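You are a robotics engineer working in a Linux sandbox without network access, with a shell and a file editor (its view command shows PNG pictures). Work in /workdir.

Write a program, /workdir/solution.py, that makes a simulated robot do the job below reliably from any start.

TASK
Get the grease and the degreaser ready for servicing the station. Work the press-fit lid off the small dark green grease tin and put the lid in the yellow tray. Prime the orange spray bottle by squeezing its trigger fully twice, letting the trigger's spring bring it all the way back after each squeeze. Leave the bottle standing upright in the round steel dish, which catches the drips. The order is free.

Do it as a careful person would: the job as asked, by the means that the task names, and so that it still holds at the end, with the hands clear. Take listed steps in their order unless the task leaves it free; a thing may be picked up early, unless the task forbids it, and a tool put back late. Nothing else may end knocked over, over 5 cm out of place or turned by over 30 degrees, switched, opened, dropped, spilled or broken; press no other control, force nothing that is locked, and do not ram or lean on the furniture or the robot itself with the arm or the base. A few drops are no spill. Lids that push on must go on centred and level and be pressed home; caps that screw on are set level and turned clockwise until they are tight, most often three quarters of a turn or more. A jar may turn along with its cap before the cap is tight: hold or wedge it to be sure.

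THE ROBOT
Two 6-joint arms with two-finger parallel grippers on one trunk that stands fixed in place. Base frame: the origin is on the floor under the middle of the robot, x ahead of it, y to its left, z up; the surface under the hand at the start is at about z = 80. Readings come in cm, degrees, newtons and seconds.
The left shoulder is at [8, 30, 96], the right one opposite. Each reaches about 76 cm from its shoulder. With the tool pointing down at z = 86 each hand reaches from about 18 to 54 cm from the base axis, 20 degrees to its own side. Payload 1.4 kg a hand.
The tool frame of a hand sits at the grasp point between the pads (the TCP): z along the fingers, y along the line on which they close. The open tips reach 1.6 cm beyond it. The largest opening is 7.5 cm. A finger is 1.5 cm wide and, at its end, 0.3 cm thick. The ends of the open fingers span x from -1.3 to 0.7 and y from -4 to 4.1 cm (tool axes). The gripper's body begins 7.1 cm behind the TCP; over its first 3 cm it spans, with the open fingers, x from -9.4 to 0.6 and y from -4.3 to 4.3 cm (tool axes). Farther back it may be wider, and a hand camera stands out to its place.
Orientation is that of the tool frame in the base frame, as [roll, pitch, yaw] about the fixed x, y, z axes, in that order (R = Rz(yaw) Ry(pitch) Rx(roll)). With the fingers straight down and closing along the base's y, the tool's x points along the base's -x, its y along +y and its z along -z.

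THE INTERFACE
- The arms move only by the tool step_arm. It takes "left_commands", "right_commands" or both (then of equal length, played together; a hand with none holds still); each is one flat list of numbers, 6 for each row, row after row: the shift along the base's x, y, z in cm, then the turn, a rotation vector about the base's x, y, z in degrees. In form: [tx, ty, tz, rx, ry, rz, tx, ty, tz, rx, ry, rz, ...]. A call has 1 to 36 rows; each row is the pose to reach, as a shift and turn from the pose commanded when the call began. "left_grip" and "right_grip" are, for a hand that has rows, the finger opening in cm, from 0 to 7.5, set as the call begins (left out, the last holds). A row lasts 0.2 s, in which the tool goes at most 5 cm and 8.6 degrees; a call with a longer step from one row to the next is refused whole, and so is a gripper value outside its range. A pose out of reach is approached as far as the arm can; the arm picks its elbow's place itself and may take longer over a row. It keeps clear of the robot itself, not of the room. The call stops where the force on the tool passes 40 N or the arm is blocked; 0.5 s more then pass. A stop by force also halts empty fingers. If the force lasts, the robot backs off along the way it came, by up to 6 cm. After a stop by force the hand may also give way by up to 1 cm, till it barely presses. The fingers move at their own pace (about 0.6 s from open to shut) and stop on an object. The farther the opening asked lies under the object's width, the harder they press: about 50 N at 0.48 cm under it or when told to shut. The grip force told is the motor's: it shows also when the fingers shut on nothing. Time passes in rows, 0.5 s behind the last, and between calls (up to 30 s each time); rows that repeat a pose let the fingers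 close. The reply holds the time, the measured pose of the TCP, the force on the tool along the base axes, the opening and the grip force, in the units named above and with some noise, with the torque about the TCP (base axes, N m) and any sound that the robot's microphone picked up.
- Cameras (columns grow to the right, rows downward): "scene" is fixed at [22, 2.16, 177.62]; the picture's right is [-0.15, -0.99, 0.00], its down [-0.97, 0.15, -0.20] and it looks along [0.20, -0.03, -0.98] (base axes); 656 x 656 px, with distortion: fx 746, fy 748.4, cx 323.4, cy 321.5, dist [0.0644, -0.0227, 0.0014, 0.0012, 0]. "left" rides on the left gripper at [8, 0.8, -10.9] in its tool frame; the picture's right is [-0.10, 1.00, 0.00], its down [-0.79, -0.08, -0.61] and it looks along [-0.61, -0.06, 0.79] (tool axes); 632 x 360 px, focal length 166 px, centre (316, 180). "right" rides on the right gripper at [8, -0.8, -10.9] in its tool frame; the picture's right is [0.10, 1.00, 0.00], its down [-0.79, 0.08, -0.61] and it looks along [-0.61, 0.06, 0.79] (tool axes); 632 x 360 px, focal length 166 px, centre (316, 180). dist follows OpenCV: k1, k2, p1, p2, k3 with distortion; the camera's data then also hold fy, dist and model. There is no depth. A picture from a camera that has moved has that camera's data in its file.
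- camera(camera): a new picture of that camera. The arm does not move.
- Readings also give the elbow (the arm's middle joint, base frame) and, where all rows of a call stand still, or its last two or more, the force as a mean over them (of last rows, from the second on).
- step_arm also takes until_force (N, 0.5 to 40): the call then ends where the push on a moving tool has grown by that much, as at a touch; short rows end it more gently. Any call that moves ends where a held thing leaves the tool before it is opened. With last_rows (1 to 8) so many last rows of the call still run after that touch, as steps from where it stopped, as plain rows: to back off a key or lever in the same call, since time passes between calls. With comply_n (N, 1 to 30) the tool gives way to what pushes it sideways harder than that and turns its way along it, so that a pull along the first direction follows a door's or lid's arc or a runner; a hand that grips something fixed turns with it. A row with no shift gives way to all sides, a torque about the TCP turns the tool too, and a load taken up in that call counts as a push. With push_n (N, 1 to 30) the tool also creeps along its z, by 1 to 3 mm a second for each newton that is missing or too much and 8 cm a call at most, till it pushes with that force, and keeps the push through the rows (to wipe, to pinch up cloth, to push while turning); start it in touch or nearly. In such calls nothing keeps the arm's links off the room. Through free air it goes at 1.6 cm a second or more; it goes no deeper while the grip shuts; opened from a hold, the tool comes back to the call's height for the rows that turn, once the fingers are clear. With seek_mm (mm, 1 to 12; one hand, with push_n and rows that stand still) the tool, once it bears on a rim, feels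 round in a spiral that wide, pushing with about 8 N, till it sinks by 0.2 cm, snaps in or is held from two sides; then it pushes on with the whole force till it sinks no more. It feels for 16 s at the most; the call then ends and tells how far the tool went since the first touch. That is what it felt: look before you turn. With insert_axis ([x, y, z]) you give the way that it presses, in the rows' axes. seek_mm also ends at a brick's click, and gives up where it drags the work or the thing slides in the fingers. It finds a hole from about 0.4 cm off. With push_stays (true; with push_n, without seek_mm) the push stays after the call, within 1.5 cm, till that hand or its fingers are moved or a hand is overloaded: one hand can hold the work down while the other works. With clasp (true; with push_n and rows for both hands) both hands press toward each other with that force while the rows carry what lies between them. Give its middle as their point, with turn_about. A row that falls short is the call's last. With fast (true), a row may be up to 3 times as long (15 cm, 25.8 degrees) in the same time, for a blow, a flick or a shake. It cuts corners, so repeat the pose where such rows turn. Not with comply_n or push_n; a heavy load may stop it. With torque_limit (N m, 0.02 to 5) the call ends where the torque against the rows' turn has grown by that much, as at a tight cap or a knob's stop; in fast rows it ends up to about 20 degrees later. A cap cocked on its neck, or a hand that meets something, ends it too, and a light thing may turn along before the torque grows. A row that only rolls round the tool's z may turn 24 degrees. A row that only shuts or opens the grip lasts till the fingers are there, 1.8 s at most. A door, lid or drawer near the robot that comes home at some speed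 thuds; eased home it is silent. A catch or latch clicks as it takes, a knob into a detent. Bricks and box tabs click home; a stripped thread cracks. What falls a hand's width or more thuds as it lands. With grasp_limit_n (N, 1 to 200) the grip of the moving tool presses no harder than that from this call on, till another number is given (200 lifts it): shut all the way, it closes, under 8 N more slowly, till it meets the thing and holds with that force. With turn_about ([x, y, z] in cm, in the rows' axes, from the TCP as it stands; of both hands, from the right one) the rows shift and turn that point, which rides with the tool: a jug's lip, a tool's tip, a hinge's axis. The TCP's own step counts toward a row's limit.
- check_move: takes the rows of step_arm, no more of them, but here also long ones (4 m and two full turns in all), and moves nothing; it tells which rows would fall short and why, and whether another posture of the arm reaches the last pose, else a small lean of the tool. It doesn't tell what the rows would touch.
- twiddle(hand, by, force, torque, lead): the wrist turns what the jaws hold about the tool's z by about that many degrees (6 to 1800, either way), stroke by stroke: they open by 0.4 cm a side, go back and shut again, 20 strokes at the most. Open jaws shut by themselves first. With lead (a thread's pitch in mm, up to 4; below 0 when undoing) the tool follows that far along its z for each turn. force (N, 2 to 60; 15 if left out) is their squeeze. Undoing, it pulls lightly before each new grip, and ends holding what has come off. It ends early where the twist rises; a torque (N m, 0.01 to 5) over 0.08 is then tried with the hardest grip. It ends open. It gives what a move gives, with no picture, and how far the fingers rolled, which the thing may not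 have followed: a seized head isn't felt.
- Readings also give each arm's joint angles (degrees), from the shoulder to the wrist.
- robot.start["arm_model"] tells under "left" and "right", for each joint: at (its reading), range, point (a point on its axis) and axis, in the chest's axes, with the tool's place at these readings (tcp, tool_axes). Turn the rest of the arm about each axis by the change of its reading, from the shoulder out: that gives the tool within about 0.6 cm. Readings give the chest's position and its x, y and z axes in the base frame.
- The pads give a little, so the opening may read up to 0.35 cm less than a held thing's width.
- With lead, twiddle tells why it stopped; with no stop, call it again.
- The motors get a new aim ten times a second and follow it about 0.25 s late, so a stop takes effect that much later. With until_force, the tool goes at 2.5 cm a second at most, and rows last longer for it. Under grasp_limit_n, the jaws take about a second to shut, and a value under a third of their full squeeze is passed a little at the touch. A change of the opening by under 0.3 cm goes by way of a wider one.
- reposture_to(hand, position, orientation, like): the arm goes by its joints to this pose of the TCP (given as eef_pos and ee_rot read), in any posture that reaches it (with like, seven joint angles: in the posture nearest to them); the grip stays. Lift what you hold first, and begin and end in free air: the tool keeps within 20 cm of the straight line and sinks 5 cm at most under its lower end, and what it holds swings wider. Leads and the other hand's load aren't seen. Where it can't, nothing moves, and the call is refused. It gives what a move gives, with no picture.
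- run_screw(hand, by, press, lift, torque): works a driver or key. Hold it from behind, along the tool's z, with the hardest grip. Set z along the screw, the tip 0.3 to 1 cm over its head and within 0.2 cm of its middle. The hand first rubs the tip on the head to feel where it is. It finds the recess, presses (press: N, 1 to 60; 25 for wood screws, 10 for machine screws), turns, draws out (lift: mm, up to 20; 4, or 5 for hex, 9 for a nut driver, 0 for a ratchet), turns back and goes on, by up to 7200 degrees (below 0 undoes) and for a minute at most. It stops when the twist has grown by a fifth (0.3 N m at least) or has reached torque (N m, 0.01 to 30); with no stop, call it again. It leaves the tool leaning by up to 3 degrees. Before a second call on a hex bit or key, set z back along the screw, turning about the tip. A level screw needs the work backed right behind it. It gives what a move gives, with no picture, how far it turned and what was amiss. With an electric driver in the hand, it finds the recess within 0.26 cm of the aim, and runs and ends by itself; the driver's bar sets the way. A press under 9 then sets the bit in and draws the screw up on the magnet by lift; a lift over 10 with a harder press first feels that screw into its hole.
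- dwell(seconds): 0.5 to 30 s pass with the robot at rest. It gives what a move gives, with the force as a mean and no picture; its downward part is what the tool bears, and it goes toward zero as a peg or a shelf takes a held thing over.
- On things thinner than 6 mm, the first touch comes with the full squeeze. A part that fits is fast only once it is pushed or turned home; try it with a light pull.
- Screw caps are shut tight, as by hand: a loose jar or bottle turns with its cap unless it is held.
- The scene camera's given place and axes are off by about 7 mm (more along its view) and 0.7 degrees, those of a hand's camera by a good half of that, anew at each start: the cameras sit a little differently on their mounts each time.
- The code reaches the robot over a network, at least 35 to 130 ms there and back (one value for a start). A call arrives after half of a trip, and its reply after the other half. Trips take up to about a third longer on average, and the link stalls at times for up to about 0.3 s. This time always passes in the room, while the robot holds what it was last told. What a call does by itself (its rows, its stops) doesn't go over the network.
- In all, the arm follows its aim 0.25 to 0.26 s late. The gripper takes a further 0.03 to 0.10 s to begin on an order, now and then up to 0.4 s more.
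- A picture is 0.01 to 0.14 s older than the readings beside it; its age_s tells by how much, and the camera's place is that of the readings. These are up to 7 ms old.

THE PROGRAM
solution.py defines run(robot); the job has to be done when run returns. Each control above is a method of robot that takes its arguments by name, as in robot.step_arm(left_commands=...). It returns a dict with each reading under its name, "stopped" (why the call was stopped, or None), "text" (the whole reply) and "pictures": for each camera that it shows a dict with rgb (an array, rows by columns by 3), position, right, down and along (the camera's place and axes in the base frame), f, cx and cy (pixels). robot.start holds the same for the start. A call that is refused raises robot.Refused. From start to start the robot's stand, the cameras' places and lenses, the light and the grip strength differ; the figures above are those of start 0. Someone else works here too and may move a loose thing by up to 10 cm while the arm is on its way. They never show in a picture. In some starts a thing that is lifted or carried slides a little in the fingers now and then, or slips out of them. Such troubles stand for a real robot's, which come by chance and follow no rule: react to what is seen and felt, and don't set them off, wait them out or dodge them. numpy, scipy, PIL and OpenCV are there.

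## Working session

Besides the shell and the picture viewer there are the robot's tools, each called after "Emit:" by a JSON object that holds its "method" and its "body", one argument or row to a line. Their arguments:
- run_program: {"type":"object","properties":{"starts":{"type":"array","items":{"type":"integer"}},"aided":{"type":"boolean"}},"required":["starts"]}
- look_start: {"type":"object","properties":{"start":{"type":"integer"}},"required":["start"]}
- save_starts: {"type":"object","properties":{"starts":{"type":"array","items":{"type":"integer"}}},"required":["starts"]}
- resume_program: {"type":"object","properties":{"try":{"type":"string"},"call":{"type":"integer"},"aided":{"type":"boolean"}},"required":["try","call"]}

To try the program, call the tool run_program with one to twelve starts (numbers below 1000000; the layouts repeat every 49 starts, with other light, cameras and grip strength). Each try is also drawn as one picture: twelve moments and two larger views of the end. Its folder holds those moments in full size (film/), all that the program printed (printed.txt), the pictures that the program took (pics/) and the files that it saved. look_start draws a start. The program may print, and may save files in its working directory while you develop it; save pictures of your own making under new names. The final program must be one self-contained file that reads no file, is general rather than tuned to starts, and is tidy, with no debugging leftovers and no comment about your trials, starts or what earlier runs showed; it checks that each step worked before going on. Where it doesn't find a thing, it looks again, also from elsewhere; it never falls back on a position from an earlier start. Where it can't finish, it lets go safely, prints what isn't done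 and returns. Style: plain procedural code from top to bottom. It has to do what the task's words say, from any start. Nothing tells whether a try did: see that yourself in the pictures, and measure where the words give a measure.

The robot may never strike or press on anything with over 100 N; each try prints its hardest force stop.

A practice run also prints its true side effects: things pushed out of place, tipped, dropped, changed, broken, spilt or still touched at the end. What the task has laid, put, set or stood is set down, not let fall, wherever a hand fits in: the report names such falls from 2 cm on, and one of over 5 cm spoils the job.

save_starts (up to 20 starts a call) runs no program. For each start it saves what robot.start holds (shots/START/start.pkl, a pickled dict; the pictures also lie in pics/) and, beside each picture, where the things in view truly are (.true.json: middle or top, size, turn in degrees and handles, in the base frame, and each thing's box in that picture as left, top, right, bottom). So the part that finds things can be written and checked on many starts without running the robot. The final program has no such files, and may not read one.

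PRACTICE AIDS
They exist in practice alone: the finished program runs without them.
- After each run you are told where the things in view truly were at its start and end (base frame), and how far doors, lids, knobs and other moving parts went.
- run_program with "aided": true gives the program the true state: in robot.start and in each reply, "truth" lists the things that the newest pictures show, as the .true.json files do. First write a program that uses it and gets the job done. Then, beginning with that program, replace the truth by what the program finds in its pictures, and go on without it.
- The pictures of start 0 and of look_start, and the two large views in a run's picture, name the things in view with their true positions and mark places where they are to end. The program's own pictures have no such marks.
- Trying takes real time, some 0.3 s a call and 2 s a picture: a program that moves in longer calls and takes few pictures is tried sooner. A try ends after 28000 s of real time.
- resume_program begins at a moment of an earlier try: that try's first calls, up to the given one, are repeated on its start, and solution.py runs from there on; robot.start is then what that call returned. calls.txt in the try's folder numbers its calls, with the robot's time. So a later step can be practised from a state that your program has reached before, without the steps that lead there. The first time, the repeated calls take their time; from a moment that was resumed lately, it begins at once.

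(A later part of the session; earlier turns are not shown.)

```bash
cd /workdir/dev; wc -l a_vision.py b_arm.py c_main.py; cat a_vision.py
```

```text
  343 a_vision.py
  180 b_arm.py
  451 c_main.py
  974 total
"""Prime the spray bottle in the steel dish, and put the grease tin's lid in the yellow tray.

The scene camera finds things roughly. Each hand then closes in by its own camera, fitting a model of
the thing to the picture. Lengths are in cm and angles in degrees; a pose is a place and a 3 x 3 turn.
"""
import cv2
import numpy as np
from scipy.optimize import least_squares
from scipy.spatial.transform import Rotation

BENCH = 80.0
UP = np.array([0.0, 0.0, 1.0])


# Shapes

def turn(vector):
    return Rotation.from_rotvec(np.asarray(vector, float), degrees=True).as_matrix()


def ring(z, radius, other=None, squareness=2.0):
    angle = np.linspace(0, 2 * np.pi, 32, endpoint=False)
    c, s = np.cos(angle), np.sin(angle)
    size = (np.abs(c) ** squareness + np.abs(s) ** squareness) ** (-1 / squareness)
    return np.c_[radius * c * size, (other or radius) * s * size, np.full(32, z)]


def solid(*rings):
    return np.vstack([ring(*sizes) for sizes in rings])


def slab(profile, half_width):
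    return np.array([[x, y, z] for x, z in profile for y in (-half_width, half_width)], float)


def grid(half, step):
    axes = [np.arange(-int(size / step), int(size / step) + 1) * step for size in half]
    return np.stack(np.meshgrid(*axes, indexing="ij"), -1).reshape(-1, len(half))


# Each model is a list of convex parts, with its origin under its middle. The bottle sprays along its x.
BOTTLE = [solid((0.1, 3.8, 2.25, 2.55), (0.6, 4.11, 2.6, 2.55), (7.8, 4.11, 2.6, 2.55),
                (8.65, 3.88, 2.35, 2.55), (14.0, 1.31)),
          solid((13.8, 1.31), (16.6, 1.31)),
          solid((16.4, 1.6), (18.25, 1.6)),
          solid((18.0, 0.95), (20.0, 0.95)),
          slab([(4.4, 20.77), (5.75, 20.77), (5.75, 22.16), (4.4, 22.16)], 0.75),
          slab([(3.2, 20.3), (3.9, 20.3), (4.65, 17.45), (3.95, 17.45)], 0.55),
          slab([(4.65, 17.45), (3.95, 17.45), (3.73, 15.55), (4.33, 15.55)], 0.55)]
WHITE_HEAD = [slab([(-1.5, 19.8), (1.3, 19.8), (4.4, 20.5), (4.4, 22.5), (-1.5, 22.5)], 1.2),
              slab([(-1.5, 19.8), (-1.5, 22.5), (-2.8, 22), (-3.9, 19.2), (-3.2, 18.9)], 1.2)]
LID_SEAT = 4.3
LID = [solid((0, 2.35), (0.9, 2.35))]
OPEN_TIN = [solid((0, 2.25), (5, 2.25))]
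TIN = OPEN_TIN + [LID[0] + LID_SEAT * UP]
TRAY = [slab([(-5.6, 0), (5.6, 0), (5.6, 1.2), (-5.6, 1.2)], 5.6)]
GREASE = [solid((4.3, 2.05), (4.5, 2.05))]
TRAY_FLOOR, DISH_FLOOR, DISH_RIM = 0.35, 1.4, 4.2


# Pictures

def project(cam, points):
    rel = np.asarray(points, float) - cam["position"]
    depth = np.maximum(rel @ cam["along"], 0.5)
    x, y = rel @ cam["right"] / depth, rel @ cam["down"] / depth
    if "dist" in cam:
        k1, k2, p1, p2, k3 = cam["dist"]
        r2 = np.minimum(x * x + y * y, 1.0)
        gain = 1 + r2 * (k1 + r2 * (k2 + r2 * k3))
        x, y = (x * gain + 2 * p1 * x * y + p2 * (r2 + 2 * x * x),
                y * gain + 2 * p2 * x * y + p1 * (r2 + 2 * y * y))
    return np.stack([x * cam["f"] + cam["cx"] - 0.5, y * cam.get("fy", cam["f"]) + cam["cy"] - 0.5], -1)


def on_level(cam, pixel, z):
    """The point at height z that a pixel shows."""
    point = np.array([45.0, 0.0, z])
    for _ in range(8):
        at = project(cam, point + np.array([[0, 0, 0], [1, 0, 0], [0, 1, 0]]))
        point[:2] += np.clip(np.linalg.lstsq((at[1:] - at[0]).T, pixel - at[0], rcond=None)[0], -25, 25)
    return point


def sample(image, pixels):
    return cv2.remap(image, pixels[..., 0].astype("f4"), pixels[..., 1].astype("f4"), cv2.INTER_LINEAR)


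def blur(image, sigma):
    return cv2.GaussianBlur(image.astype("f4"), (0, 0), sigma)


def colour_mask(cam, name):
    rgb = blur(cam["rgb"], 0.7)
    grey = rgb[::4, ::4].reshape(-1, 3)
    grey = grey[(grey.min(1) > 0.7 * grey.max(1)) & (grey.max(1) < 245) & (grey.max(1) > 40)]
    rgb /= np.median(grey / grey.mean(1, keepdims=True), axis=0)
    hue, saturation, value = cv2.split(cv2.cvtColor(rgb / 255, cv2.COLOR_RGB2HSV))
    if name == "orange":
        return (hue > 10) & (hue < (44 if "dist" in cam else 41)) & (saturation > 0.4) & (value > 0.2)
    if name == "tan":
        return (hue > 30) & (hue < 62) & (saturation > 0.1) & (saturation < 0.5) & (value > 0.35)
    if name == "yellow":
        return (hue > 41) & (hue < 65) & (saturation > 0.4) & (value > 0.2)
    return (hue > 80) & (hue < 165) & (saturation * value > 0.018) & (saturation > 0.06)


def fine_detail(cam):
    """The picture's lightness without soft shadows."""
    grey = np.log(cam["rgb"].mean(2) + 20)
    return blur(grey - blur(grey, 3), 0.6)


def edge_field(image):
    """The direction across the edges as the cosine and sine of twice its angle, faded where they are weak."""
    gx, gy = cv2.Sobel(image, -1, 1, 0) / 8, cv2.Sobel(image, -1, 0, 1) / 8
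    xx, yy, xy = (blur(product, 0.8) for product in (gx * gx, gy * gy, gx * gy))
    return np.dstack([xx - yy, 2 * xy]) / (xx + yy + 0.02 ** 2)[..., None]


def mask_edges(cam, mask, pixels, normals, reach):
    """Distance along each normal to the nearest place where the mask ends (NaN where it does not)."""
    steps = np.arange(-reach - 2, reach + 2.01, 0.5)
    inside = sample(mask.astype("f4"), pixels[:, None] + steps[:, None] * normals[:, None]) > 0.5
    ends = inside[:, 3:-5] & inside[:, 1:-7] & ~inside[:, 4:-4] & ~inside[:, 7:-1]
    middles = steps[3:-5] + 0.25
    fine = middles[np.argmin(np.where(ends, np.abs(middles), 99), 1), None] + np.arange(-2.25, 2.3, 0.5)
    colours = sample(cam["rgb"].astype("f4"), pixels[:, None] + fine[..., None] * normals[:, None])
    change = np.linalg.norm(np.diff(colours, axis=1), axis=2) ** 2 + 1e-6
    return np.where(ends.any(1), (change * (fine[:, 1:] - 0.25)).sum(1) / change.sum(1), np.nan)


def dark_edges(light, pixels, normals, reach):
    """Distance along each normal to a sharp edge nearby, by preference from dark to light (NaN if none)."""
    steps = np.arange(-reach - 1, reach + 1.01, 0.5)
    track, beside = pixels[:, None] + steps[:, None] * normals[:, None], normals[:, None, ::-1] * [1, -1]
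    colours = sum(sample(light, track + offset * beside) for offset in (-1.5, 0, 1.5)) / 3
    rise = colours[:, 2:] - colours[:, :-2]
    change = np.linalg.norm(rise, axis=2) * np.where(rise.sum(2) > 0, 1, 0.3)
    before, at, after, steps = change[:, :-2], change[:, 1:-1], change[:, 2:], steps[2:-2]
    worth = ((at >= before) & (at > after) & (at > 0.05)) * np.sqrt(at) * np.exp(-(steps / reach) ** 2)
    best = np.arange(len(pixels)), worth.argmax(1)
    fine = 0.25 * (after - before)[best] / np.maximum((2 * at - before - after)[best], 1e-6)
    return np.where(worth[best] > 0, steps[best[1]] + fine, np.nan)


def hull_of(cam, points):
    return cv2.convexHull(project(cam, points).astype("f4"))[:, 0]


def depth_inside(hull, pixels):
    """How far each pixel lies inside a convex outline (below zero outside)."""
    edge = np.roll(hull, -1, 0) - hull
    inward = np.c_[-edge[:, 1], edge[:, 0]] / (np.linalg.norm(edge, axis=1, keepdims=True) + 1e-9)
    return ((pixels[:, None] - hull) * inward).sum(2).min(1)


def outline(cam, parts, place, rot, covers=()):
    """Model points on the outline of the parts that no cover hides, their pixels and outward normals."""
    hulls = [hull_of(cam, part @ rot.T + place) for part in parts]
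    covers = [hull_of(cam, cover) for cover in covers]
    height, width = cam["rgb"].shape[:2]
    found = []
    for k, part in enumerate(parts):
        pixels = project(cam, part @ rot.T + place)
        order = cv2.convexHull(pixels.astype("f4"), returnPoints=False)[:, 0]
        after = np.roll(order, -1)
        edge = pixels[after] - pixels[order]
        length = np.linalg.norm(edge, axis=1) + 1e-9
        way = np.r_[0, np.cumsum(length)]
        marks = np.linspace(0, way[-1], int(np.clip(way[-1] / 2, 8, 2000)), endpoint=False)
        side = np.searchsorted(way, marks, "right") - 1
        share = ((marks - way[side]) / length[side])[:, None]
        points = part[order[side]] * (1 - share) + part[after[side]] * share
        normals = np.c_[edge[side, 1], -edge[side, 0]] / length[side, None]
        rows = np.c_[points, project(cam, points @ rot.T + place), normals]
        rows = rows[(rows[:, 3:5] > 3).all(1) & (rows[:, 3:5] < [width - 4, height - 4]).all(1)]
        rows = rows[::1 + len(rows) // 130]
        for hull in hulls[:k] + hulls[k + 1:]:
            rows = rows[depth_inside(hull, rows[:, 3:5] + 0.7 * rows[:, 5:]) < 0]
        for hull in covers:
            rows = rows[depth_inside(hull, rows[:, 3:5]) < -2]
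        found.append(rows)
    found = np.vstack(found)
    return found[:, :3], found[:, 3:5], found[:, 5:]


def can_outline(cam, parts, place, rot, covers):
    """The outline of a cylinder, and the near rim of the end that is in view."""
    points, pixels, normals = outline(cam, parts, place, rot, covers)
    eye = (cam["position"] - place) @ rot[:, 2]
    hull = hull_of(cam, np.vstack(parts) @ rot.T + place)
    for end, outward in ((parts[0][:32], -1), (parts[-1][-32:], 1)):
        if outward * (eye - end[0, 2]) > 0:
            rim, at, out = outline(cam, [end], place, rot, covers)
            near = depth_inside(hull, at) > 1.5
            points, pixels, normals = np.r_[points, rim[near]], np.r_[pixels, at[near]], np.r_[normals, -out[near]]
    return points, pixels, normals


def spread_along(cam, trace, place, rot):
    """Points spread along a traced outline in the base frame, their normals, and the pixels to a cm there."""
    points, _, normals = trace(place, rot)
    if len(points) == 0:
        points, normals = np.zeros((1, 3)), np.zeros((1, 2))
    pick = np.linspace(0, len(points) - 1, 90).astype(int)
    points = points[pick] @ rot.T + place
    return points, normals[pick], cam["f"] / max((points.mean(0) - cam["position"]) @ cam["along"], 5)


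def search(cam, mask, trace, place, rot, half, step):
    """Try a grid of shifts; gives the score and the place where the outline best parts mask from background."""
    points, normals, scale = spread_along(cam, trace, place, rot)
    out = min(0.5, 1.5 * step) * normals @ np.array([cam["right"], cam["down"]])
    soft, shifts = blur(mask, 0.35 * step * scale), grid(half, step)[:, None]
    drop = sample(soft, project(cam, points - out + shifts)) - sample(soft, project(cam, points + out + shifts))
    return drop.mean(1).max(), place + shifts[drop.mean(1).argmax(), 0]


def fit_outline(cam, trace, measure, place, rot, middle, lean, reaches, first_turn):
    """Shift a model and turn it about its middle till it lies on the edges; gives the share that fits and its pose."""
    def moved(change):
        turned = turn(change[3:]) @ rot
        return place + change[:3] + middle * (rot - turned)[:, 2], turned

    def misfit(change, points, normals, edges, soft):
        at, turned = moved(change)
        gaps = ((project(cam, points @ turned.T + at) - edges) * normals).sum(1)
        return np.r_[soft * np.sign(gaps) * np.sqrt(np.log1p((gaps / soft) ** 2)),
                     change[:3] / 2, 1.5 * change[3:] / lean]

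    change = np.r_[0, 0, 0, first_turn].astype(float)
    for reach in reaches:
        points, pixels, normals = trace(*moved(change))
        offsets = measure(pixels, normals, reach) if len(points) else np.zeros(0)
        hit = np.isfinite(offsets)
        if hit.sum() < 12:
            return 0.0, place, rot
        edges = pixels + normals * offsets[:, None]
        result = least_squares(misfit, change, x_scale=[1, 1, 1, 5, 5, 5], max_nfev=15,
                               args=(points[hit], normals[hit], edges[hit], reach / 4))
        change = result.x
    return np.exp(-(result.fun[:-6] / 0.7) ** 2).sum() / len(hit), *moved(change)


def fit_coloured(cam, colour, parts, place, rot, half, covers, own=(), yaws=(0,)):
    """Fit a model to a patch of colour near its expected pose; own parts of another colour hide it."""
    mask = colour_mask(cam, colour)

    def trace(at, turned):
        return outline(cam, parts, at, turned, covers + [part @ turned.T + at for part in own])

    def measure(pixels, normals, reach):
        return mask_edges(cam, mask, pixels, normals, reach)

    _, place = search(cam, mask, trace, place, rot, half, 0.5)
    middle, fits = np.vstack(parts)[:, 2].mean(), []
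    for yaw in yaws:
        fit = 0.0, place, rot @ turn(yaw * UP)
        for _ in range(3):
            fit = fit_outline(cam, trace, measure, *fit[1:], middle, 5, (12, 8, 5, 3, 2), np.zeros(3))
        fits.append(fit)
    return max(fits, key=lambda fit: fit[0])


def fit_can(cam, parts, place, rot, half, lean, covers, own=()):
    """Fit the tin or its lid by edges, because the glossy faces lose their colour when seen at a slant."""
    light = np.log(blur(cam["rgb"], 0.6) + 20)
    likeness = 0.5 * colour_mask(cam, "green") - light[..., 1] / 0.7
    field = edge_field(fine_detail(cam))

    def trace(at, turned):
        return can_outline(cam, parts, at, turned, covers + [part @ turned.T + at for part in own])

    def measure(pixels, normals, reach):
        return dark_edges(light, pixels, normals, reach)

    def likely_places(near, size, step, count):
        points, normals, scale = spread_along(cam, trace, near, rot)
        shifts = grid([size] * 3, step)
        at, out = project(cam, points + shifts[:, None]), 0.6 * step * scale * normals
        doubled = np.c_[normals[:, 0] ** 2 - normals[:, 1] ** 2, 2 * normals.prod(1)]
        soft = blur(likeness, 0.3 * step * scale)
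        score = ((sample(blur(field, 0.3 * step * scale), at) * doubled).sum(2)
                 + 0.5 * np.clip(sample(soft, at - out) - sample(soft, at + out), -0.3, 1)).mean(1)
        for _ in range(count):
            yield near + shifts[score.argmax()]
            score[np.abs(at - at[score.argmax()]).mean((1, 2)) < 0.4 * scale] = -9

    fits = [fit_outline(cam, trace, measure, fine, rot, parts[0][:, 2].mean(), lean, (5, 3, 2, 2), way * cam["right"])
            for rough in likely_places(place, half, 0.5, 3) for fine in likely_places(rough, 0.75, 0.25, 1)
            for way in (0, -1.4 * lean, 1.4 * lean)]
    return max(fits, key=lambda fit: fit[0])


def best_match(cam, mask, parts, place, yaws, half, own=(), lowest=0):
    """The (score, place, yaw) at which the outline of an upright model, above its lowest part, fits a mask best."""
    def trace(at, turned):
        points, pixels, normals = outline(cam, parts, at, turned, [part @ turned.T + at for part in own])
        high = points[:, 2] >= lowest
        found = [(points[high], pixels[high], normals[high])]
        if own:
            points, pixels, normals = outline(cam, own, at, turned)
            across = np.max([depth_inside(hull_of(cam, part @ turned.T + at), pixels + 2 * normals)
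                             for part in parts], axis=0) > 2
            found.append((points[across], pixels[across], -normals[across]))
        return [np.vstack(arrays) for arrays in zip(*found)]

    for step in (0.5, 0.2):
        score, place, yaw = max((search(cam, mask, trace, place, turn(yaw * UP), (half, half, 0), step) + (yaw,)
                                 for yaw in yaws), key=lambda match: match[0])
        half, yaws = 0.8, yaw + np.arange(-10, 11, 2) if len(yaws) > 1 else yaws
    return score, place, yaw


def find_coloured(cam, colour, parts, yaws=(0,), own=(), lowest=0, floor=0):
    """All patches of a colour that look like the model standing on the bench or a floor above it, as (score, place, yaw)."""
    mask = cv2.morphologyEx(colour_mask(cam, colour).astype("u1"), cv2.MORPH_CLOSE, np.ones((5, 5), "u1"))
    finds = []
    _, _, stats, middles = cv2.connectedComponentsWithStats(mask)
    for area, middle in zip(stats[1:, 4], middles[1:]):
        place = on_level(cam, middle, BENCH + floor + parts[0][:, 2].mean() + lowest / 2)
        place[2] = BENCH + floor
        size = cv2.contourArea(hull_of(cam, parts[0] + place))
        if 0.3 * size < area < 2.5 * size and 25 < place[0] < 75 and abs(place[1]) < 48:
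            finds.append(best_match(cam, mask, parts, place, yaws, 4, own, lowest))
    return finds


def find_dish(cam, near, within):
    """The place whose rim and floor circles run best along the picture's edges, as (score, place, yaw)."""
    x, y = np.meshgrid(20 + np.arange(256) / 4, -56 + np.arange(448) / 4, indexing="ij")
    down, across = np.mgrid[-34:35, -34:35] / 4
    radius, angle = np.hypot(down, across), 2 * np.arctan2(down, across)
    fine, score = fine_detail(cam), 0
    for height, size in ((DISH_RIM, 7.4), (0.2, 6.2)):
        field = edge_field(sample(fine, project(cam, np.dstack([x, y, np.full_like(x, BENCH + height)]))))
        band = np.exp(-((radius - size) / 0.2) ** 2)
        for part, wave in zip(cv2.split(field), (np.cos(angle), np.sin(angle))):
            score += cv2.filter2D(part, -1, band * wave / band.sum()) / 2
    score *= np.hypot(x - near[0], y - near[1]) < within
    best = np.unravel_index(score.argmax(), score.shape)
    return score[best], np.array([x[best], y[best], BENCH]), 0.0
```

```bash
cd /workdir/dev; cat b_arm.py
```

```text
# Arms and hand cameras

import pickle #DBG
np.set_printoptions(precision=2,suppress=True,linewidth=200) #DBG
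LOG=[] #DBG
import builtins; TXT=[] #DBG
def print(*a): #DBG
    TXT.append(' '.join(map(str,a))) #DBG
    if str(a[0]).startswith(('Starting','While','Not done','The job')): builtins.print('t',now['time_s'],'#',len(LOG),*a) #DBG
def dump(robot=None): #DBG
    if robot: look(robot,'scene'); show('left'); show('right'); print(*[(n,truth(n)) for n in('degreaser bottle','grease tin','grease tin lid')]) #DBG
    pickle.dump(LOG,open('log.pkl','wb')); open('dbg.txt','w').write('\n'.join(TXT)) #DBG
def show(h,tag=''): #DBG
    r=now; print(f"{tag:10s}",h[0],'t',r['time_s'],'p',r[h+'_eef_pos'],'F',r[h+'_force'],'w',r[h+'_gripper_width'],r[h+'_grip_force'],'q',np.round(np.array(r[h+'_joint angles'])[[0,1,3,4,5,6]]).astype(int).tolist(),r['stopped'] or '',[l for l in r['text'].split('\n') if not l.startswith(('left_','right_','chest','time_s')) and 'joints allow' not in l] or '') #DBG
def truth(name): #DBG
    for x in now.get('truth') or []: #DBG
        if x['name']==name: return [x.get(k) for k in('centre','yaw','tilt','now') if k in x] #DBG
    return '' #DBG
now = {}      # the latest readings
aims = {}     # each hand's commanded pose
mounts = {}   # each hand camera's place and axes in its tool frame
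cargo = {}    # the name of the thing that each hand holds
hold = {}     # that thing's pose in the tool frame


class Trouble(Exception):
    """A step did not work."""


def pose(hand):
    return (np.array(now[hand + "_eef_pos"], float),
            Rotation.from_euler("xyz", now[hand + "_ee_rot"], degrees=True).as_matrix())


def opening(hand):
    return now[hand + "_gripper_width"]


def grips(hand):
    return opening(hand) > 0.5 and now[hand + "_grip_force"] > 10


def facing(heading, tilt):
    """Tool axes with the fingers swung up from straight down by tilt, towards heading, closing level."""
    return turn([0, 0, heading]) @ turn([0, -tilt, 0]) @ np.diag([-1.0, 1.0, -1.0])


def spin_between(old, new):
    return Rotation.from_matrix(new @ old.T).as_rotvec(degrees=True)


def shift(robot, hand, by, spin=(0, 0, 0), pace=3.5, rest=0, width=None, **options):
    """Shift and turn the commanded pose at pace cm a row, then stand still for rest rows."""
    count = max(np.linalg.norm(by) / pace, np.linalg.norm(spin) / min(7, 3 * pace))
    count = int(np.clip(np.ceil(count), 1, 36 - rest))
    rows = np.minimum(np.arange(1, count + rest + 1) / count, 1)[:, None] * np.r_[by, spin]
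    options[hand + "_commands"] = rows.ravel().tolist()
    if width is not None:
        options[hand + "_grip"] = float(width)
    now.update(robot.step_arm(**options))
    if 'reach' in now['text'] or 'heard' in now['text'] or now['stopped']: show(hand,'note') #DBG
    if now["stopped"]:
        aims[hand] = pose(hand)
        raise Trouble(f"the {hand} arm was stopped: {now['stopped']}")
    aims[hand] = aims[hand][0] + by, turn(spin) @ aims[hand][1]


def move(robot, hand, place, rot, **options):
    here, turned = pose(hand)
    shift(robot, hand, place - here, spin_between(turned, rot), **options)


def settle(robot, hand, place, rot, within=0.15, **options):
    """Move, then make up for what friction and sag have left."""
    for _ in range(4):
        move(robot, hand, place, rot, **options)
        if np.linalg.norm(pose(hand)[0] - place) < within:
            break
    if np.linalg.norm(pose(hand)[0] - place) > within+.3: print('   settle',hand,pose(hand)[0]-place,spin_between(pose(hand)[1],rot)) #DBG


def lag(hand):
    """How far the commanded pose lies from the measured one, as a shift and a turn."""
    place, rot = pose(hand)
    return np.r_[aims[hand][0] - place, spin_between(rot, aims[hand][1])]


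def grip(robot, hand, width, **options):
    shift(robot, hand, np.zeros(3), width=width, **options)


def withdraw(robot, hand, by):
    """Draw the fingers straight back, at first in short corrected steps so that the wrist does not lag."""
    place, rot = pose(hand)
    for back in (0.6, 1.3, 2.1, 3, 4, by):
        move(robot, hand, place - back * rot[:, 2], rot, pace=2)


def note_hold(hand, thing, place, rot):
    here, turned = pose(hand)
    cargo[hand], hold[hand] = thing, (turned.T @ (place - here), turned.T @ rot)


def carried(hand):
    """The pose of the thing in a hand."""
    here, turned = pose(hand)
    return here + turned @ hold[hand][0], turned @ hold[hand][1]


def pose_for(hand, place, rot):
    """The pose of the tool that brings the thing in a hand to this pose."""
    turned = rot @ hold[hand][1].T
    return place - turned @ hold[hand][0], turned


def release(robot, hand, *widths):
    cargo.pop(hand, None)
    for width in widths:
        grip(robot, hand, width)


def blades(hand):
    """The two fingers as convex bodies in the base frame."""
    place, rot = pose(hand)
    corners = np.array([[0.6, 0, 1.6], [-0.7, 0, 1.6], [0.6, 0.25, 1.6], [0.6, 0, -6.5], [0.6, 2.6, -5],
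                        [-7, 0, -6.5], [-7, 2.6, -6.5]]) + [0, opening(hand) / 2, 0]
    return [corners * [1, side, 1] @ rot.T + place for side in (-1, 1)]


def finger_edges(width):
    """Points on the fingers' outline in the tool frame, with the directions along it and out of it."""
    lines = [((0.6, 0.32, 1.2), (0.6, 0.70, -0.92), 10, 1), ((0.6, 0.80, -1.25), (0.6, 2.21, -4.6), 14, 1),
             ((-0.84, 0.03, 1.41), (-2.1, 0.01, -0.3), 7, -1), ((-2.44, 0.03, -0.7), (-4.14, 0.13, -2.7), 7, -1)]
    rows = []
    for side in (-1, 1):
        for first, last, count, way in lines:
            first, last = (np.array([x, side * (width / 2 + y), z]) for x, y, z in (first, last))
            rows += [[point, last - first, [0, side * way, 0]] for point in np.linspace(first, last, count)]
        rows += [[[0.6, side * (width / 2 + y), 1.6], [0, 1, 0], [0, 0, 1]] for y in (0.06, 0.1, 0.14)]
    return np.array(rows).transpose(1, 0, 2)


def calibrate(hand, picture):
    """Find from the fingers' outline where the hand's camera sits on its mount; tells whether that worked."""
    place, rot = pose(hand)
    cam = dict(picture, position=rot.T @ (picture["position"] - place),
               **{axis: rot.T @ picture[axis] for axis in ("right", "down", "along")})
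    value = blur(cam["rgb"], 0.7).max(2)
    dark = value < 1.5 * np.median(value[280:320, 270:360]) + 12
    points, along, out = finger_edges(opening(hand))
    pixels = project(cam, points)
    normals = (project(cam, points + 0.01 * along) - pixels)[:, ::-1] * [1, -1]
    outward = np.sign((normals * (project(cam, points + 0.1 * out) - pixels)).sum(1))
    normals *= (outward / np.linalg.norm(normals, axis=1))[:, None]
    shifts = grid((1.4, 1.4, 1.4), 0.15)
    tried, soft = project(cam, points + shifts[:, None]), blur(dark, 1)
    error = shifts[(sample(soft, tried - 2 * normals) - sample(soft, tried + 2 * normals)).mean(1).argmax()]
    for reach in (3, 2):
        pixels = project(cam, points + error)
        offsets = mask_edges(cam, dark, pixels, normals, reach)
        hit, edges = np.isfinite(offsets), pixels + normals * offsets[:, None]
        error = least_squares(lambda e: np.r_[((project(cam, points + e) - edges) * normals).sum(1)[hit], e / 2],
                              error, loss="cauchy", f_scale=0.5).x
    mounts[hand] = dict(cam, position=cam["position"] - error)
    print('calib',hand,error,'%.2f'%hit.mean()) #DBG
    return hit.mean() > 0.7


def look(robot, name):
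    reply = robot.camera(camera=name)
    cam = reply["pictures"][name]
    if 'truth' in reply: now['truth']=reply['truth'] #DBG
    if name != "scene":
        (place, rot), mount = pose(name), mounts[name]
        cam = dict(cam, position=place + rot @ mount["position"],
                   **{axis: rot @ mount[axis] for axis in ("right", "down", "along")})
    LOG.append((name,{k:v for k,v in cam.items() if k!='rgb'},{k:v for k,v in now.items() if k not in('pictures','arm_model')},cam['rgb'])) #DBG
    return cam
```

```bash
cd /workdir/dev; cat c_main.py
```

```text
# Finding things

SHOULDER = {"left": np.array([6.0, 30.0, 0.0]), "right": np.array([6.0, -30.0, 0.0])}
PARK = {"left": ([31, 34, 99], facing(0, 25)), "right": ([33, -34, 100], facing(0, 80))}
LOOKOUT = {"left": ([30, 14, 104], facing(-15, 10)), "right": ([27, -18, 106], facing(10, 10))}
CANS = {"tin": TIN, "open tin": OPEN_TIN, "lid": LID}

# What has been done, where the things in the hands are to be put down, and how the two arms' readings differ.
known = {"squeezes": 0, "opened": False, "arm offset": (np.zeros(3), np.eye(3))}


def bearing(hand, place):
    return np.degrees(np.arctan2(*(place - SHOULDER[hand])[1::-1]))


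def distance(hand, place):
    return np.linalg.norm((place - SHOULDER[hand])[:2])


def apart(one, other):
    return np.linalg.norm(one[:2] - other[:2])


def park(robot, hand):
    place, rot = pose(hand)
    if np.linalg.norm(place - PARK[hand][0]) > 4:
        if hand == "right" and place[1] > -28:
            move(robot, hand, [min(place[0], 33), place[1] - 3, max(place[2], 99)], rot)
        move(robot, hand, *PARK[hand])


def find(cam, thing, near=(45, 0), within=99):
    """The pose of a thing on the bench, or None."""
    if thing == "bottle":
        finds, least = [found for floor in (0, DISH_FLOOR)
                        for found in find_coloured(cam, "orange", BOTTLE, range(0, 360, 15), WHITE_HEAD, 6, floor)
                        if (apart(found[1], known["dish"]) < 7) == (floor > 0)], 0.65
    elif thing == "tray":
        finds, least = find_coloured(cam, "yellow", TRAY, range(-45, 45, 15)), 0.3
    elif thing == "dish":
        finds, least = [find_dish(cam, near, within)], 0.3
    elif thing == "open tin":
        finds, least = find_coloured(cam, "tan", GREASE), 0.6
    else:
        finds, least = find_coloured(cam, "green", CANS[thing]), 0.7
    print(f'find#{len(LOG)-1}',thing,*['%.2f %s %s'%f for f in finds],truth({'bottle':'degreaser bottle','tin':'grease tin','open tin':'grease tin','lid':'grease tin lid','tray':'reject tray','dish':'steel parts dish'}[thing])) #DBG
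    finds = [found for found in finds if found[0] > least and apart(found[1], near) < within]
    if not finds:
        return None
    _, place, yaw = max(finds, key=lambda found: found[0])
    return place, turn(yaw * UP)


def survey(robot, thing):
    """Find a thing with the scene camera; failing that, look again past parked arms, then with their cameras."""
    found = find(look(robot, "scene"), thing)
    if found is None:
        for hand in PARK:
            park(robot, hand)
        found = find(look(robot, "scene"), thing)
    for hand in LOOKOUT:
        if found is None:
            settle(robot, hand, *LOOKOUT[hand], within=1)
            found = find(look(robot, hand), thing)
            park(robot, hand)
    if found is None:
        raise Trouble(f"the {thing} was not found")
    return found


def see(robot, hand, thing, place, rot, half=1.5, lean=2, needed=True):
    """A thing's pose by a hand's camera, within half of the expected one, which stands if none is needed."""
    cam, least = look(robot, hand), 0.45
    if thing == "bottle":
        fit = fit_coloured(cam, "orange", BOTTLE, place, rot, [half] * 3, blades(hand), WHITE_HEAD, (0, -12, 12))
    elif thing == "tray":
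        fit = fit_coloured(cam, "yellow", TRAY, place, rot, (half, half, 2), blades(hand), (), (0, -25, 25))
    else:
        other = [(blade - carried(name)[0]) @ carried(name)[1]
                 for name in cargo if name != hand and cargo[name] == thing for blade in blades(name)]
        fit, least = fit_can(cam, CANS[thing], place, rot, half, lean, blades(hand), other), 0.6
    p,r=pose(hand); s_,p_,r_=fit; LOG[-1][1]['fit']=({'bottle':BOTTLE,'tray':TRAY,**CANS}[thing],p_,r_) #DBG
    print(f'see#{len(LOG)-1} t',now['time_s'],hand[0],thing,p_,r_[:2,2]*57,'%.0f'%np.degrees(np.arctan2(r_[1,0],r_[0,0])),'| %.2f'%s_,'d %.1f'%np.linalg.norm(p_-place),'tip',r_.T@(p+1.6*r[:,2]-p_),'w',opening(hand),*[truth(n) for n in {'bottle':['degreaser bottle','degreaser bottle trigger'],'tin':['grease tin'],'open tin':['grease tin'],'lid':['grease tin lid'],'tray':['reject tray']}[thing]]) #DBG
    if fit[0] >= least:
        return fit[1:]
    if needed:
        raise Trouble(f"the {hand} camera did not find the {thing} where it was expected")
    return place, rot


def check_hold(robot, hand):
    """Look at the thing in a hand and note its hold anew; gives how far it has slid."""
    if not grips(hand):
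        raise Trouble(f"the {cargo[hand]} slipped out of the {hand} hand")
    expected = carried(hand)
    place, rot = see(robot, hand, cargo[hand], *expected, half=2, lean=4, needed=False)
    note_hold(hand, cargo[hand], place, rot)
    return np.linalg.norm(place - expected[0])


def carry(robot, hand, place, rot, within=0.4, pace=1.5):
    """Bring the thing in a hand to a pose, making up for slides."""
    for _ in range(3):
        settle(robot, hand, *pose_for(hand, place, rot), within=within, pace=pace)
        if check_hold(robot, hand) < 0.6:
            break


# The bottle

# A grasp on the bottle: how far to the nozzle's side, how high, and the tips how far past its middle.
COLLAR = 0.0, 15.5, 1.15
TRIGGER = 1.5, 15.1, 0.85


def bottle_grasp(place, rot, grasp, back):
    along, height, depth = grasp
    way = rot[:, 1] * np.sign(rot[:, 1] @ (place - SHOULDER["right"]))
    return (place + along * rot[:, 0] + height * rot[:, 2] - (1.6 - depth + back) * way,
            np.c_[-rot[:, 2], np.cross(rot[:, 2], way), way])


def reach_bottle(robot, spot, rot, grasp, width):
    """Bring the open fingers round the bottle's neck in stages, checking by camera at each.

    Gives the bottle's place as the scene camera last saw it, and its pose as the right hand sees it.
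    """
    for _ in range(3):
        move(robot, "right", *bottle_grasp(spot, rot, grasp, 11), width=width)
        before, (spot, rot) = spot, survey(robot, "bottle")
        if np.linalg.norm(spot - before) < 1:
            break
    place, rot = see(robot, "right", "bottle", spot, rot, half=4)
    for back, within in ((4, 0.8), (2.4, 0.3), (1.1, 0.3), (0, 0.3)):
        if back > 2:
            tool = bottle_grasp(place, rot, grasp, back)[1]
        for _ in range(4):
            settle(robot, "right", bottle_grasp(place, rot, grasp, back)[0], tool, pace=0.6 + back / 2)
            place, rot = see(robot, "right", "bottle", place, rot)
            miss = (bottle_grasp(place, rot, grasp, back)[0] - pose("right")[0]) @ tool
            if np.linalg.norm(miss * [0.8, 1, 0.5]) < within:
                break
    return spot, place, rot


def centre_on_bottle(robot, place, rot, grasp):
    """Shift the open fingers sideways till neither of them touches the bottle."""
    for _ in range(4):
        place, rot = see(robot, "right", "bottle", place, rot, needed=False)
        here, tool = pose("right")
        miss = (bottle_grasp(place, rot, grasp, 0)[0] - here) @ tool[:, 1]
        if abs(miss) < 0.25:
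            break
        shift(robot, "right", miss * tool[:, 1], pace=0.4)
    return place, rot


def set_bottle_down(robot):
    """Lower the bottle, hand its weight over before the fingers open, and draw back."""
    goal, rot = known["bottle"]
    carry(robot, "right", np.r_[goal[:2], carried("right")[0][2]], rot, within=0.6)
    carry(robot, "right", goal + UP, rot, within=0.3, pace=0.8)
    load = lag("right") - known["empty lag"]
    shift(robot, "right", (goal - carried("right")[0]) * UP - load[:3], -load[3:], pace=0.5)
    place, rot = carried("right")
    release(robot, "right", *(opening("right") + np.array([0.35, 0.85, 1.45])))
    centre_on_bottle(robot, place, rot, COLLAR)
    withdraw(robot, "right", 10)


def hover_over_dish(robot, offset, height, rot):
    """Carry the bottle till the scene camera sees it over the dish's middle; gives that place at bench level.

    The offset leads from a place as the scene camera sees it to that place as the right hand sees it.
    """
    for _ in range(4):
        carry(robot, "right", known["dish"] + offset + height * UP, rot, within=0.4)
        cam = look(robot, "scene")
        dish = find(cam, "dish", known["dish"], 13)
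        if dish is not None:
            known["dish"] = dish[0]
        here, turned = carried("right")
        yaw = np.degrees(np.arctan2(turned[1, 0], turned[0, 0]))
        score, seen, _ = best_match(cam, colour_mask(cam, "orange"), BOTTLE, here - offset, [yaw], 3, WHITE_HEAD, 6)
        print('hover %.2f'%score,seen,known['dish'],truth('degreaser bottle')) #DBG
        if score > 0.35:
            offset = here - seen
        if apart(here, known["dish"] + offset) < 1.5:
            break
    return known["dish"] + offset


def stand_bottle_in_dish(robot):
    known["dish"], _ = survey(robot, "dish")
    spot, rot = survey(robot, "bottle")
    if apart(spot, known["dish"]) < 3.5:
        return True
    spot, place, rot = reach_bottle(robot, spot, rot, COLLAR, 4.7)
    grip(robot, "right", 0, grasp_limit_n=40, rest=5)
    show('right','grip') #DBG
    if not 2.3 < opening("right") < 3.7:
        raise Trouble("the fingers missed the bottle's collar")
    note_hold("right", "bottle", place, rot)
    check_hold(robot, "right")
    known["bottle"] = place, rot = carried("right")
    known["empty lag"] = lag("right")
    for height in (1.5, 3):
        move(robot, "right", *pose_for("right", place + height * UP, rot), pace=1)
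    carry(robot, "right", place + 6.5 * UP, rot, within=0.5, pace=1)
    known["bottle"] = hover_over_dish(robot, place - spot, 6.5, rot) + DISH_FLOOR * UP, rot
    set_bottle_down(robot)
    park(robot, "right")
    return False


def prime_bottle(robot):
    if known["squeezes"] >= 2:
        return True
    known["dish"], _ = survey(robot, "dish")
    _, place, rot = reach_bottle(robot, *survey(robot, "bottle"), TRIGGER, 7.5)
    while known["squeezes"] < 2:
        grip(robot, "right", 6.7)
        shift(robot, "right", -0.5 * rot[:, 0], pace=0.1, rest=3, width=0, grasp_limit_n=30)
        show('right','squeeze') #DBG
        full = "click" in now["text"] or 4.5 < opening("right") < 5.1
        known["squeezes"] += full
        see(robot, "right", "bottle", place, rot, needed=False) #DBG
        for width in (5.7, 6.2, 6.8, 7.5):
            shift(robot, "right", 0.2 * rot[:, 0], width=width)
        place, rot = centre_on_bottle(robot, place, rot, TRIGGER)
        if not full:
            raise Trouble("the trigger did not go all the way in")
    withdraw(robot, "right", 10)
    park(robot, "right")
    return False


# The tin

# A grasp on the tin or the lid: heading and tilt in its frame, the tips' height, and how far they pass its axis.
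BY_THE_TOP = 0, 25, 3.95, 0
BY_THE_BODY = 90, 97, 1.4, 0.7


def can_grasp(place, rot, grasp, back=0):
    heading, tilt, height, depth = grasp
    tool = rot @ facing(heading, tilt)
    return place + height * rot[:, 2] - (1.6 - depth + back) * tool[:, 2], tool


def take_can(robot, hand, thing, place, rot, grasp, width, needed=True):
    """Close in on the tin or the lid in stages, checking by camera at each, and grip it."""
    settle(robot, hand, *can_grasp(place, rot, grasp, 7.5), within=1, width=width)
    place, rot = see(robot, hand, thing, place, rot, half=3.5, lean=5, needed=needed)
    for back, within in ((4.5, 0.6), (2, 0.35), (0, 0.3)):
        for _ in range(4):
            settle(robot, hand, *can_grasp(place, rot, grasp, back), pace=1)
            place, rot = see(robot, hand, thing, place, rot, half=1, needed=needed)
            if np.linalg.norm(can_grasp(place, rot, grasp, back)[0] - pose(hand)[0]) < within:
                break
    grip(robot, hand, 0, grasp_limit_n=40, rest=5)
    show(hand,'grip') #DBG
    if not 4.0 < opening(hand) < 4.9:
        raise Trouble(f"the {hand} fingers missed the {thing}")
    note_hold(hand, thing, *see(robot, hand, thing, place, rot, half=1, needed=False))


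def tilt_to_reach(place):
    return np.clip(25 + 2.5 * (distance("left", place) - 56), 25, 50)


def pick_up(robot, thing, spot, height):
    """Lift the tin or the lid off the bench with the left hand; gives the pose that it had."""
    rot = turn(bearing("left", spot) * UP)
    take_can(robot, "left", thing, spot, rot, (0, tilt_to_reach(spot), height, 0), 7.5)
    place, rot = carried("left")
    known.setdefault("tin", (place, rot))
    move(robot, "left", *pose_for("left", place + 3 * UP, rot), pace=1)
    return place, rot


def meeting_pose(home, dish):
    """A pose near the tin's home that both arms reach, leaning so that the right camera clears the bench."""
    def cost(place):
        excess = [distance("left", place) - 52, distance("right", place) - 64, 27 - (place - dish)[1]]
        return np.linalg.norm(place - home) + 5 * np.maximum(excess, 0).sum()

    place = min(home + grid((14, 14, 0), 1), key=cost)
    rot = turn((bearing("right", place) + 8) * UP) @ turn([0, 30, 0]) @ turn(-90 * UP) @ turn([0, -14, 0])
    return place + 6.8 * UP, rot


def tin_for_left():
    """The pose of the tin in the right hand, as the left arm's readings would have it."""
    place, rot = carried("right")
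    return place + known["arm offset"][0], known["arm offset"][1] @ rot


def pull_lid_off(robot):
    """With the body in the right hand, draw the lid off along the tin's axis with the left."""
    check_hold(robot, "left")
    (place, rot), (there, turned) = carried("left"), carried("right")
    known["arm offset"] = place - there, rot @ turned.T
    tips = (pose("left")[0] + 1.6 * pose("left")[1][:, 2] - place) @ rot
    if np.linalg.norm(tips - BY_THE_TOP[2] * UP) > 0.7:
        release(robot, "left", 6.3)
        withdraw(robot, "left", 6)
        take_can(robot, "left", "tin", *tin_for_left(), BY_THE_TOP, 6.5)
    for hand in cargo:
        grip(robot, hand, 0, grasp_limit_n=200)
    commanded, level = dict(aims), {hand: pose(hand)[1] for hand in cargo}
    for _ in range(13):
        for hand, way in (("left", rot[:, 2]), ("right", np.zeros(3))):
            shift(robot, hand, way, 0.7 * spin_between(pose(hand)[1], level[hand]), pace=0.5)
        place, turned = carried("left")
        gap = (place - tin_for_left()[0]) @ rot[:, 2]
        print('   gap %.2f'%gap,now['left_force'],opening('left'),opening('right')) #DBG
        if not (grips("left") and grips("right")):
            raise Trouble("the tin slipped out of a hand during the pull")
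        if gap > 3.5:
            note_hold("left", "lid", place + LID_SEAT * turned[:, 2], turned)
            cargo["right"], known["opened"] = "open tin", True
            return
    for hand, (place, turned) in commanded.items():
        shift(robot, hand, place - aims[hand][0], spin_between(aims[hand][1], turned), pace=1)
    raise Trouble("the lid did not come off")


def lay_lid_down(robot, needed=True):
    """Lower the lid into the tray till the fingertips are at its floor, and leave it there."""
    tray, rot = known["tray"]
    tool = facing(bearing("left", tray), tilt_to_reach(tray))
    move(robot, "left", tray + 11 * UP, tool, pace=2)
    for height, half in ((6.5, 12), (TRAY_FLOOR + 0.55, 2)):
        known["tray"] = tray, rot = see(robot, "left", "tray", tray, rot, half, needed=needed)
        settle(robot, "left", tray + height * UP - 1.6 * tool[:, 2], tool, within=0.4, pace=1)
    if not grips("left"):
        raise Trouble("the lid slipped out of the left hand")
    show('left','lid down'); look(robot,'left'); print(truth('grease tin lid')) #DBG
    release(robot, "left", 5.9)
    for rise in (4, 10):
        move(robot, "left", pose("left")[0] + rise * UP, tool, pace=rise / 3)


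def put_tin_back(robot):
    """Pass the tin to the left hand, which alone can get down to the bench with it, and stand it where it was."""
    if "left" not in cargo:
        check_hold(robot, "right")
        take_can(robot, "left", cargo["right"], *tin_for_left(), BY_THE_TOP, 6.8, needed=False)
    if "right" in cargo:
        release(robot, "right", 5.2, 7.5)
        withdraw(robot, "right", 9)
        park(robot, "right")
    home, rot = known["tin"]
    carry(robot, "left", home + 2.5 * UP, rot)
    settle(robot, "left", *pose_for("left", home - 0.1 * UP, rot), within=0.3, pace=0.5)
    show('left','tin down'); look(robot,'left'); print(truth('grease tin')) #DBG
    release(robot, "left", 5.4, 7)
    withdraw(robot, "left", 8)
    park(robot, "left")


def open_tin(robot):
    if known["opened"] or find(look(robot, "scene"), "open tin"):
        return True
    known["tray"] = survey(robot, "tray")
    dish, _ = survey(robot, "dish")
    home = pick_up(robot, "tin", survey(robot, "tin")[0], BY_THE_TOP[2])
    carry(robot, "left", *meeting_pose(home[0], dish))
    move(robot, "right", [30, -14, 98], facing(45, 70))
    take_can(robot, "right", "tin", *carried("left"), BY_THE_BODY, 7.5)
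    place, rot = pose("right")
    pull_lid_off(robot)
    move(robot, "right", place - 7 * rot[:, 2], rot, pace=1.5)
    lay_lid_down(robot)
    move(robot, "right", place, rot, pace=1.5)
    put_tin_back(robot)
    return False


def put_lid_in_tray(robot):
    survey(robot, "open tin")
    known["tray"] = survey(robot, "tray")
    spot, _ = survey(robot, "lid")
    if apart(spot, known["tray"][0]) < 4.3:
        return True
    pick_up(robot, "lid", spot, 0.35)
    lay_lid_down(robot)
    park(robot, "left")
    return False


# The job

STEPS = {"stand the bottle in the dish": stand_bottle_in_dish, "squeeze the trigger twice": prime_bottle,
         "take the lid off the tin": open_tin, "put the lid in the tray": put_lid_in_tray}


def clear_empty_hands(robot):
    for hand in PARK:
        if not (hand in cargo and grips(hand)) and np.linalg.norm(pose(hand)[0] - PARK[hand][0]) > 4:
            release(robot, hand, min(max(1.45 * opening(hand), 4.7), 7.5))
            withdraw(robot, hand, 9)
            park(robot, hand)


def let_go(robot):
    """After a mishap, put down whatever is still held and park both hands."""
    for patience in (2, 1, 0):
        try:
            clear_empty_hands(robot)
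            if cargo.get("right") == "bottle":
                set_bottle_down(robot)
            if cargo.get("left") == "lid":
                lay_lid_down(robot, needed=patience > 1)
            if cargo:
                put_tin_back(robot)
            for hand in PARK:
                park(robot, hand)
            return
        except (Trouble, robot.Refused) as why:
            print("While letting go:", why)


def attempt(robot, step):
    """Repeat a step till it finds, on a fresh look, that its work is done."""
    for _ in range(4):
        try:
            if step(robot):
                return True
        except (Trouble, robot.Refused) as why:
            print("Starting a step anew:", why)
            dump(robot) #DBG
            let_go(robot)
    return False


def run(robot):
    now.update(robot.start)
    for hand in PARK:
        aims[hand] = pose(hand)
        calibrate(hand, robot.start["pictures"][hand])
    move(robot, "left", *PARK["left"])
    move(robot, "right", [33, -34, 99], facing(0, 15))
    move(robot, "right", *PARK["right"])
    for _ in range(2):
        undone = [name for name, step in STEPS.items() if not attempt(robot, step)]
    print("Not done: " + "; ".join(undone) if undone else "The job is done.")
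    dump() #DBG
```

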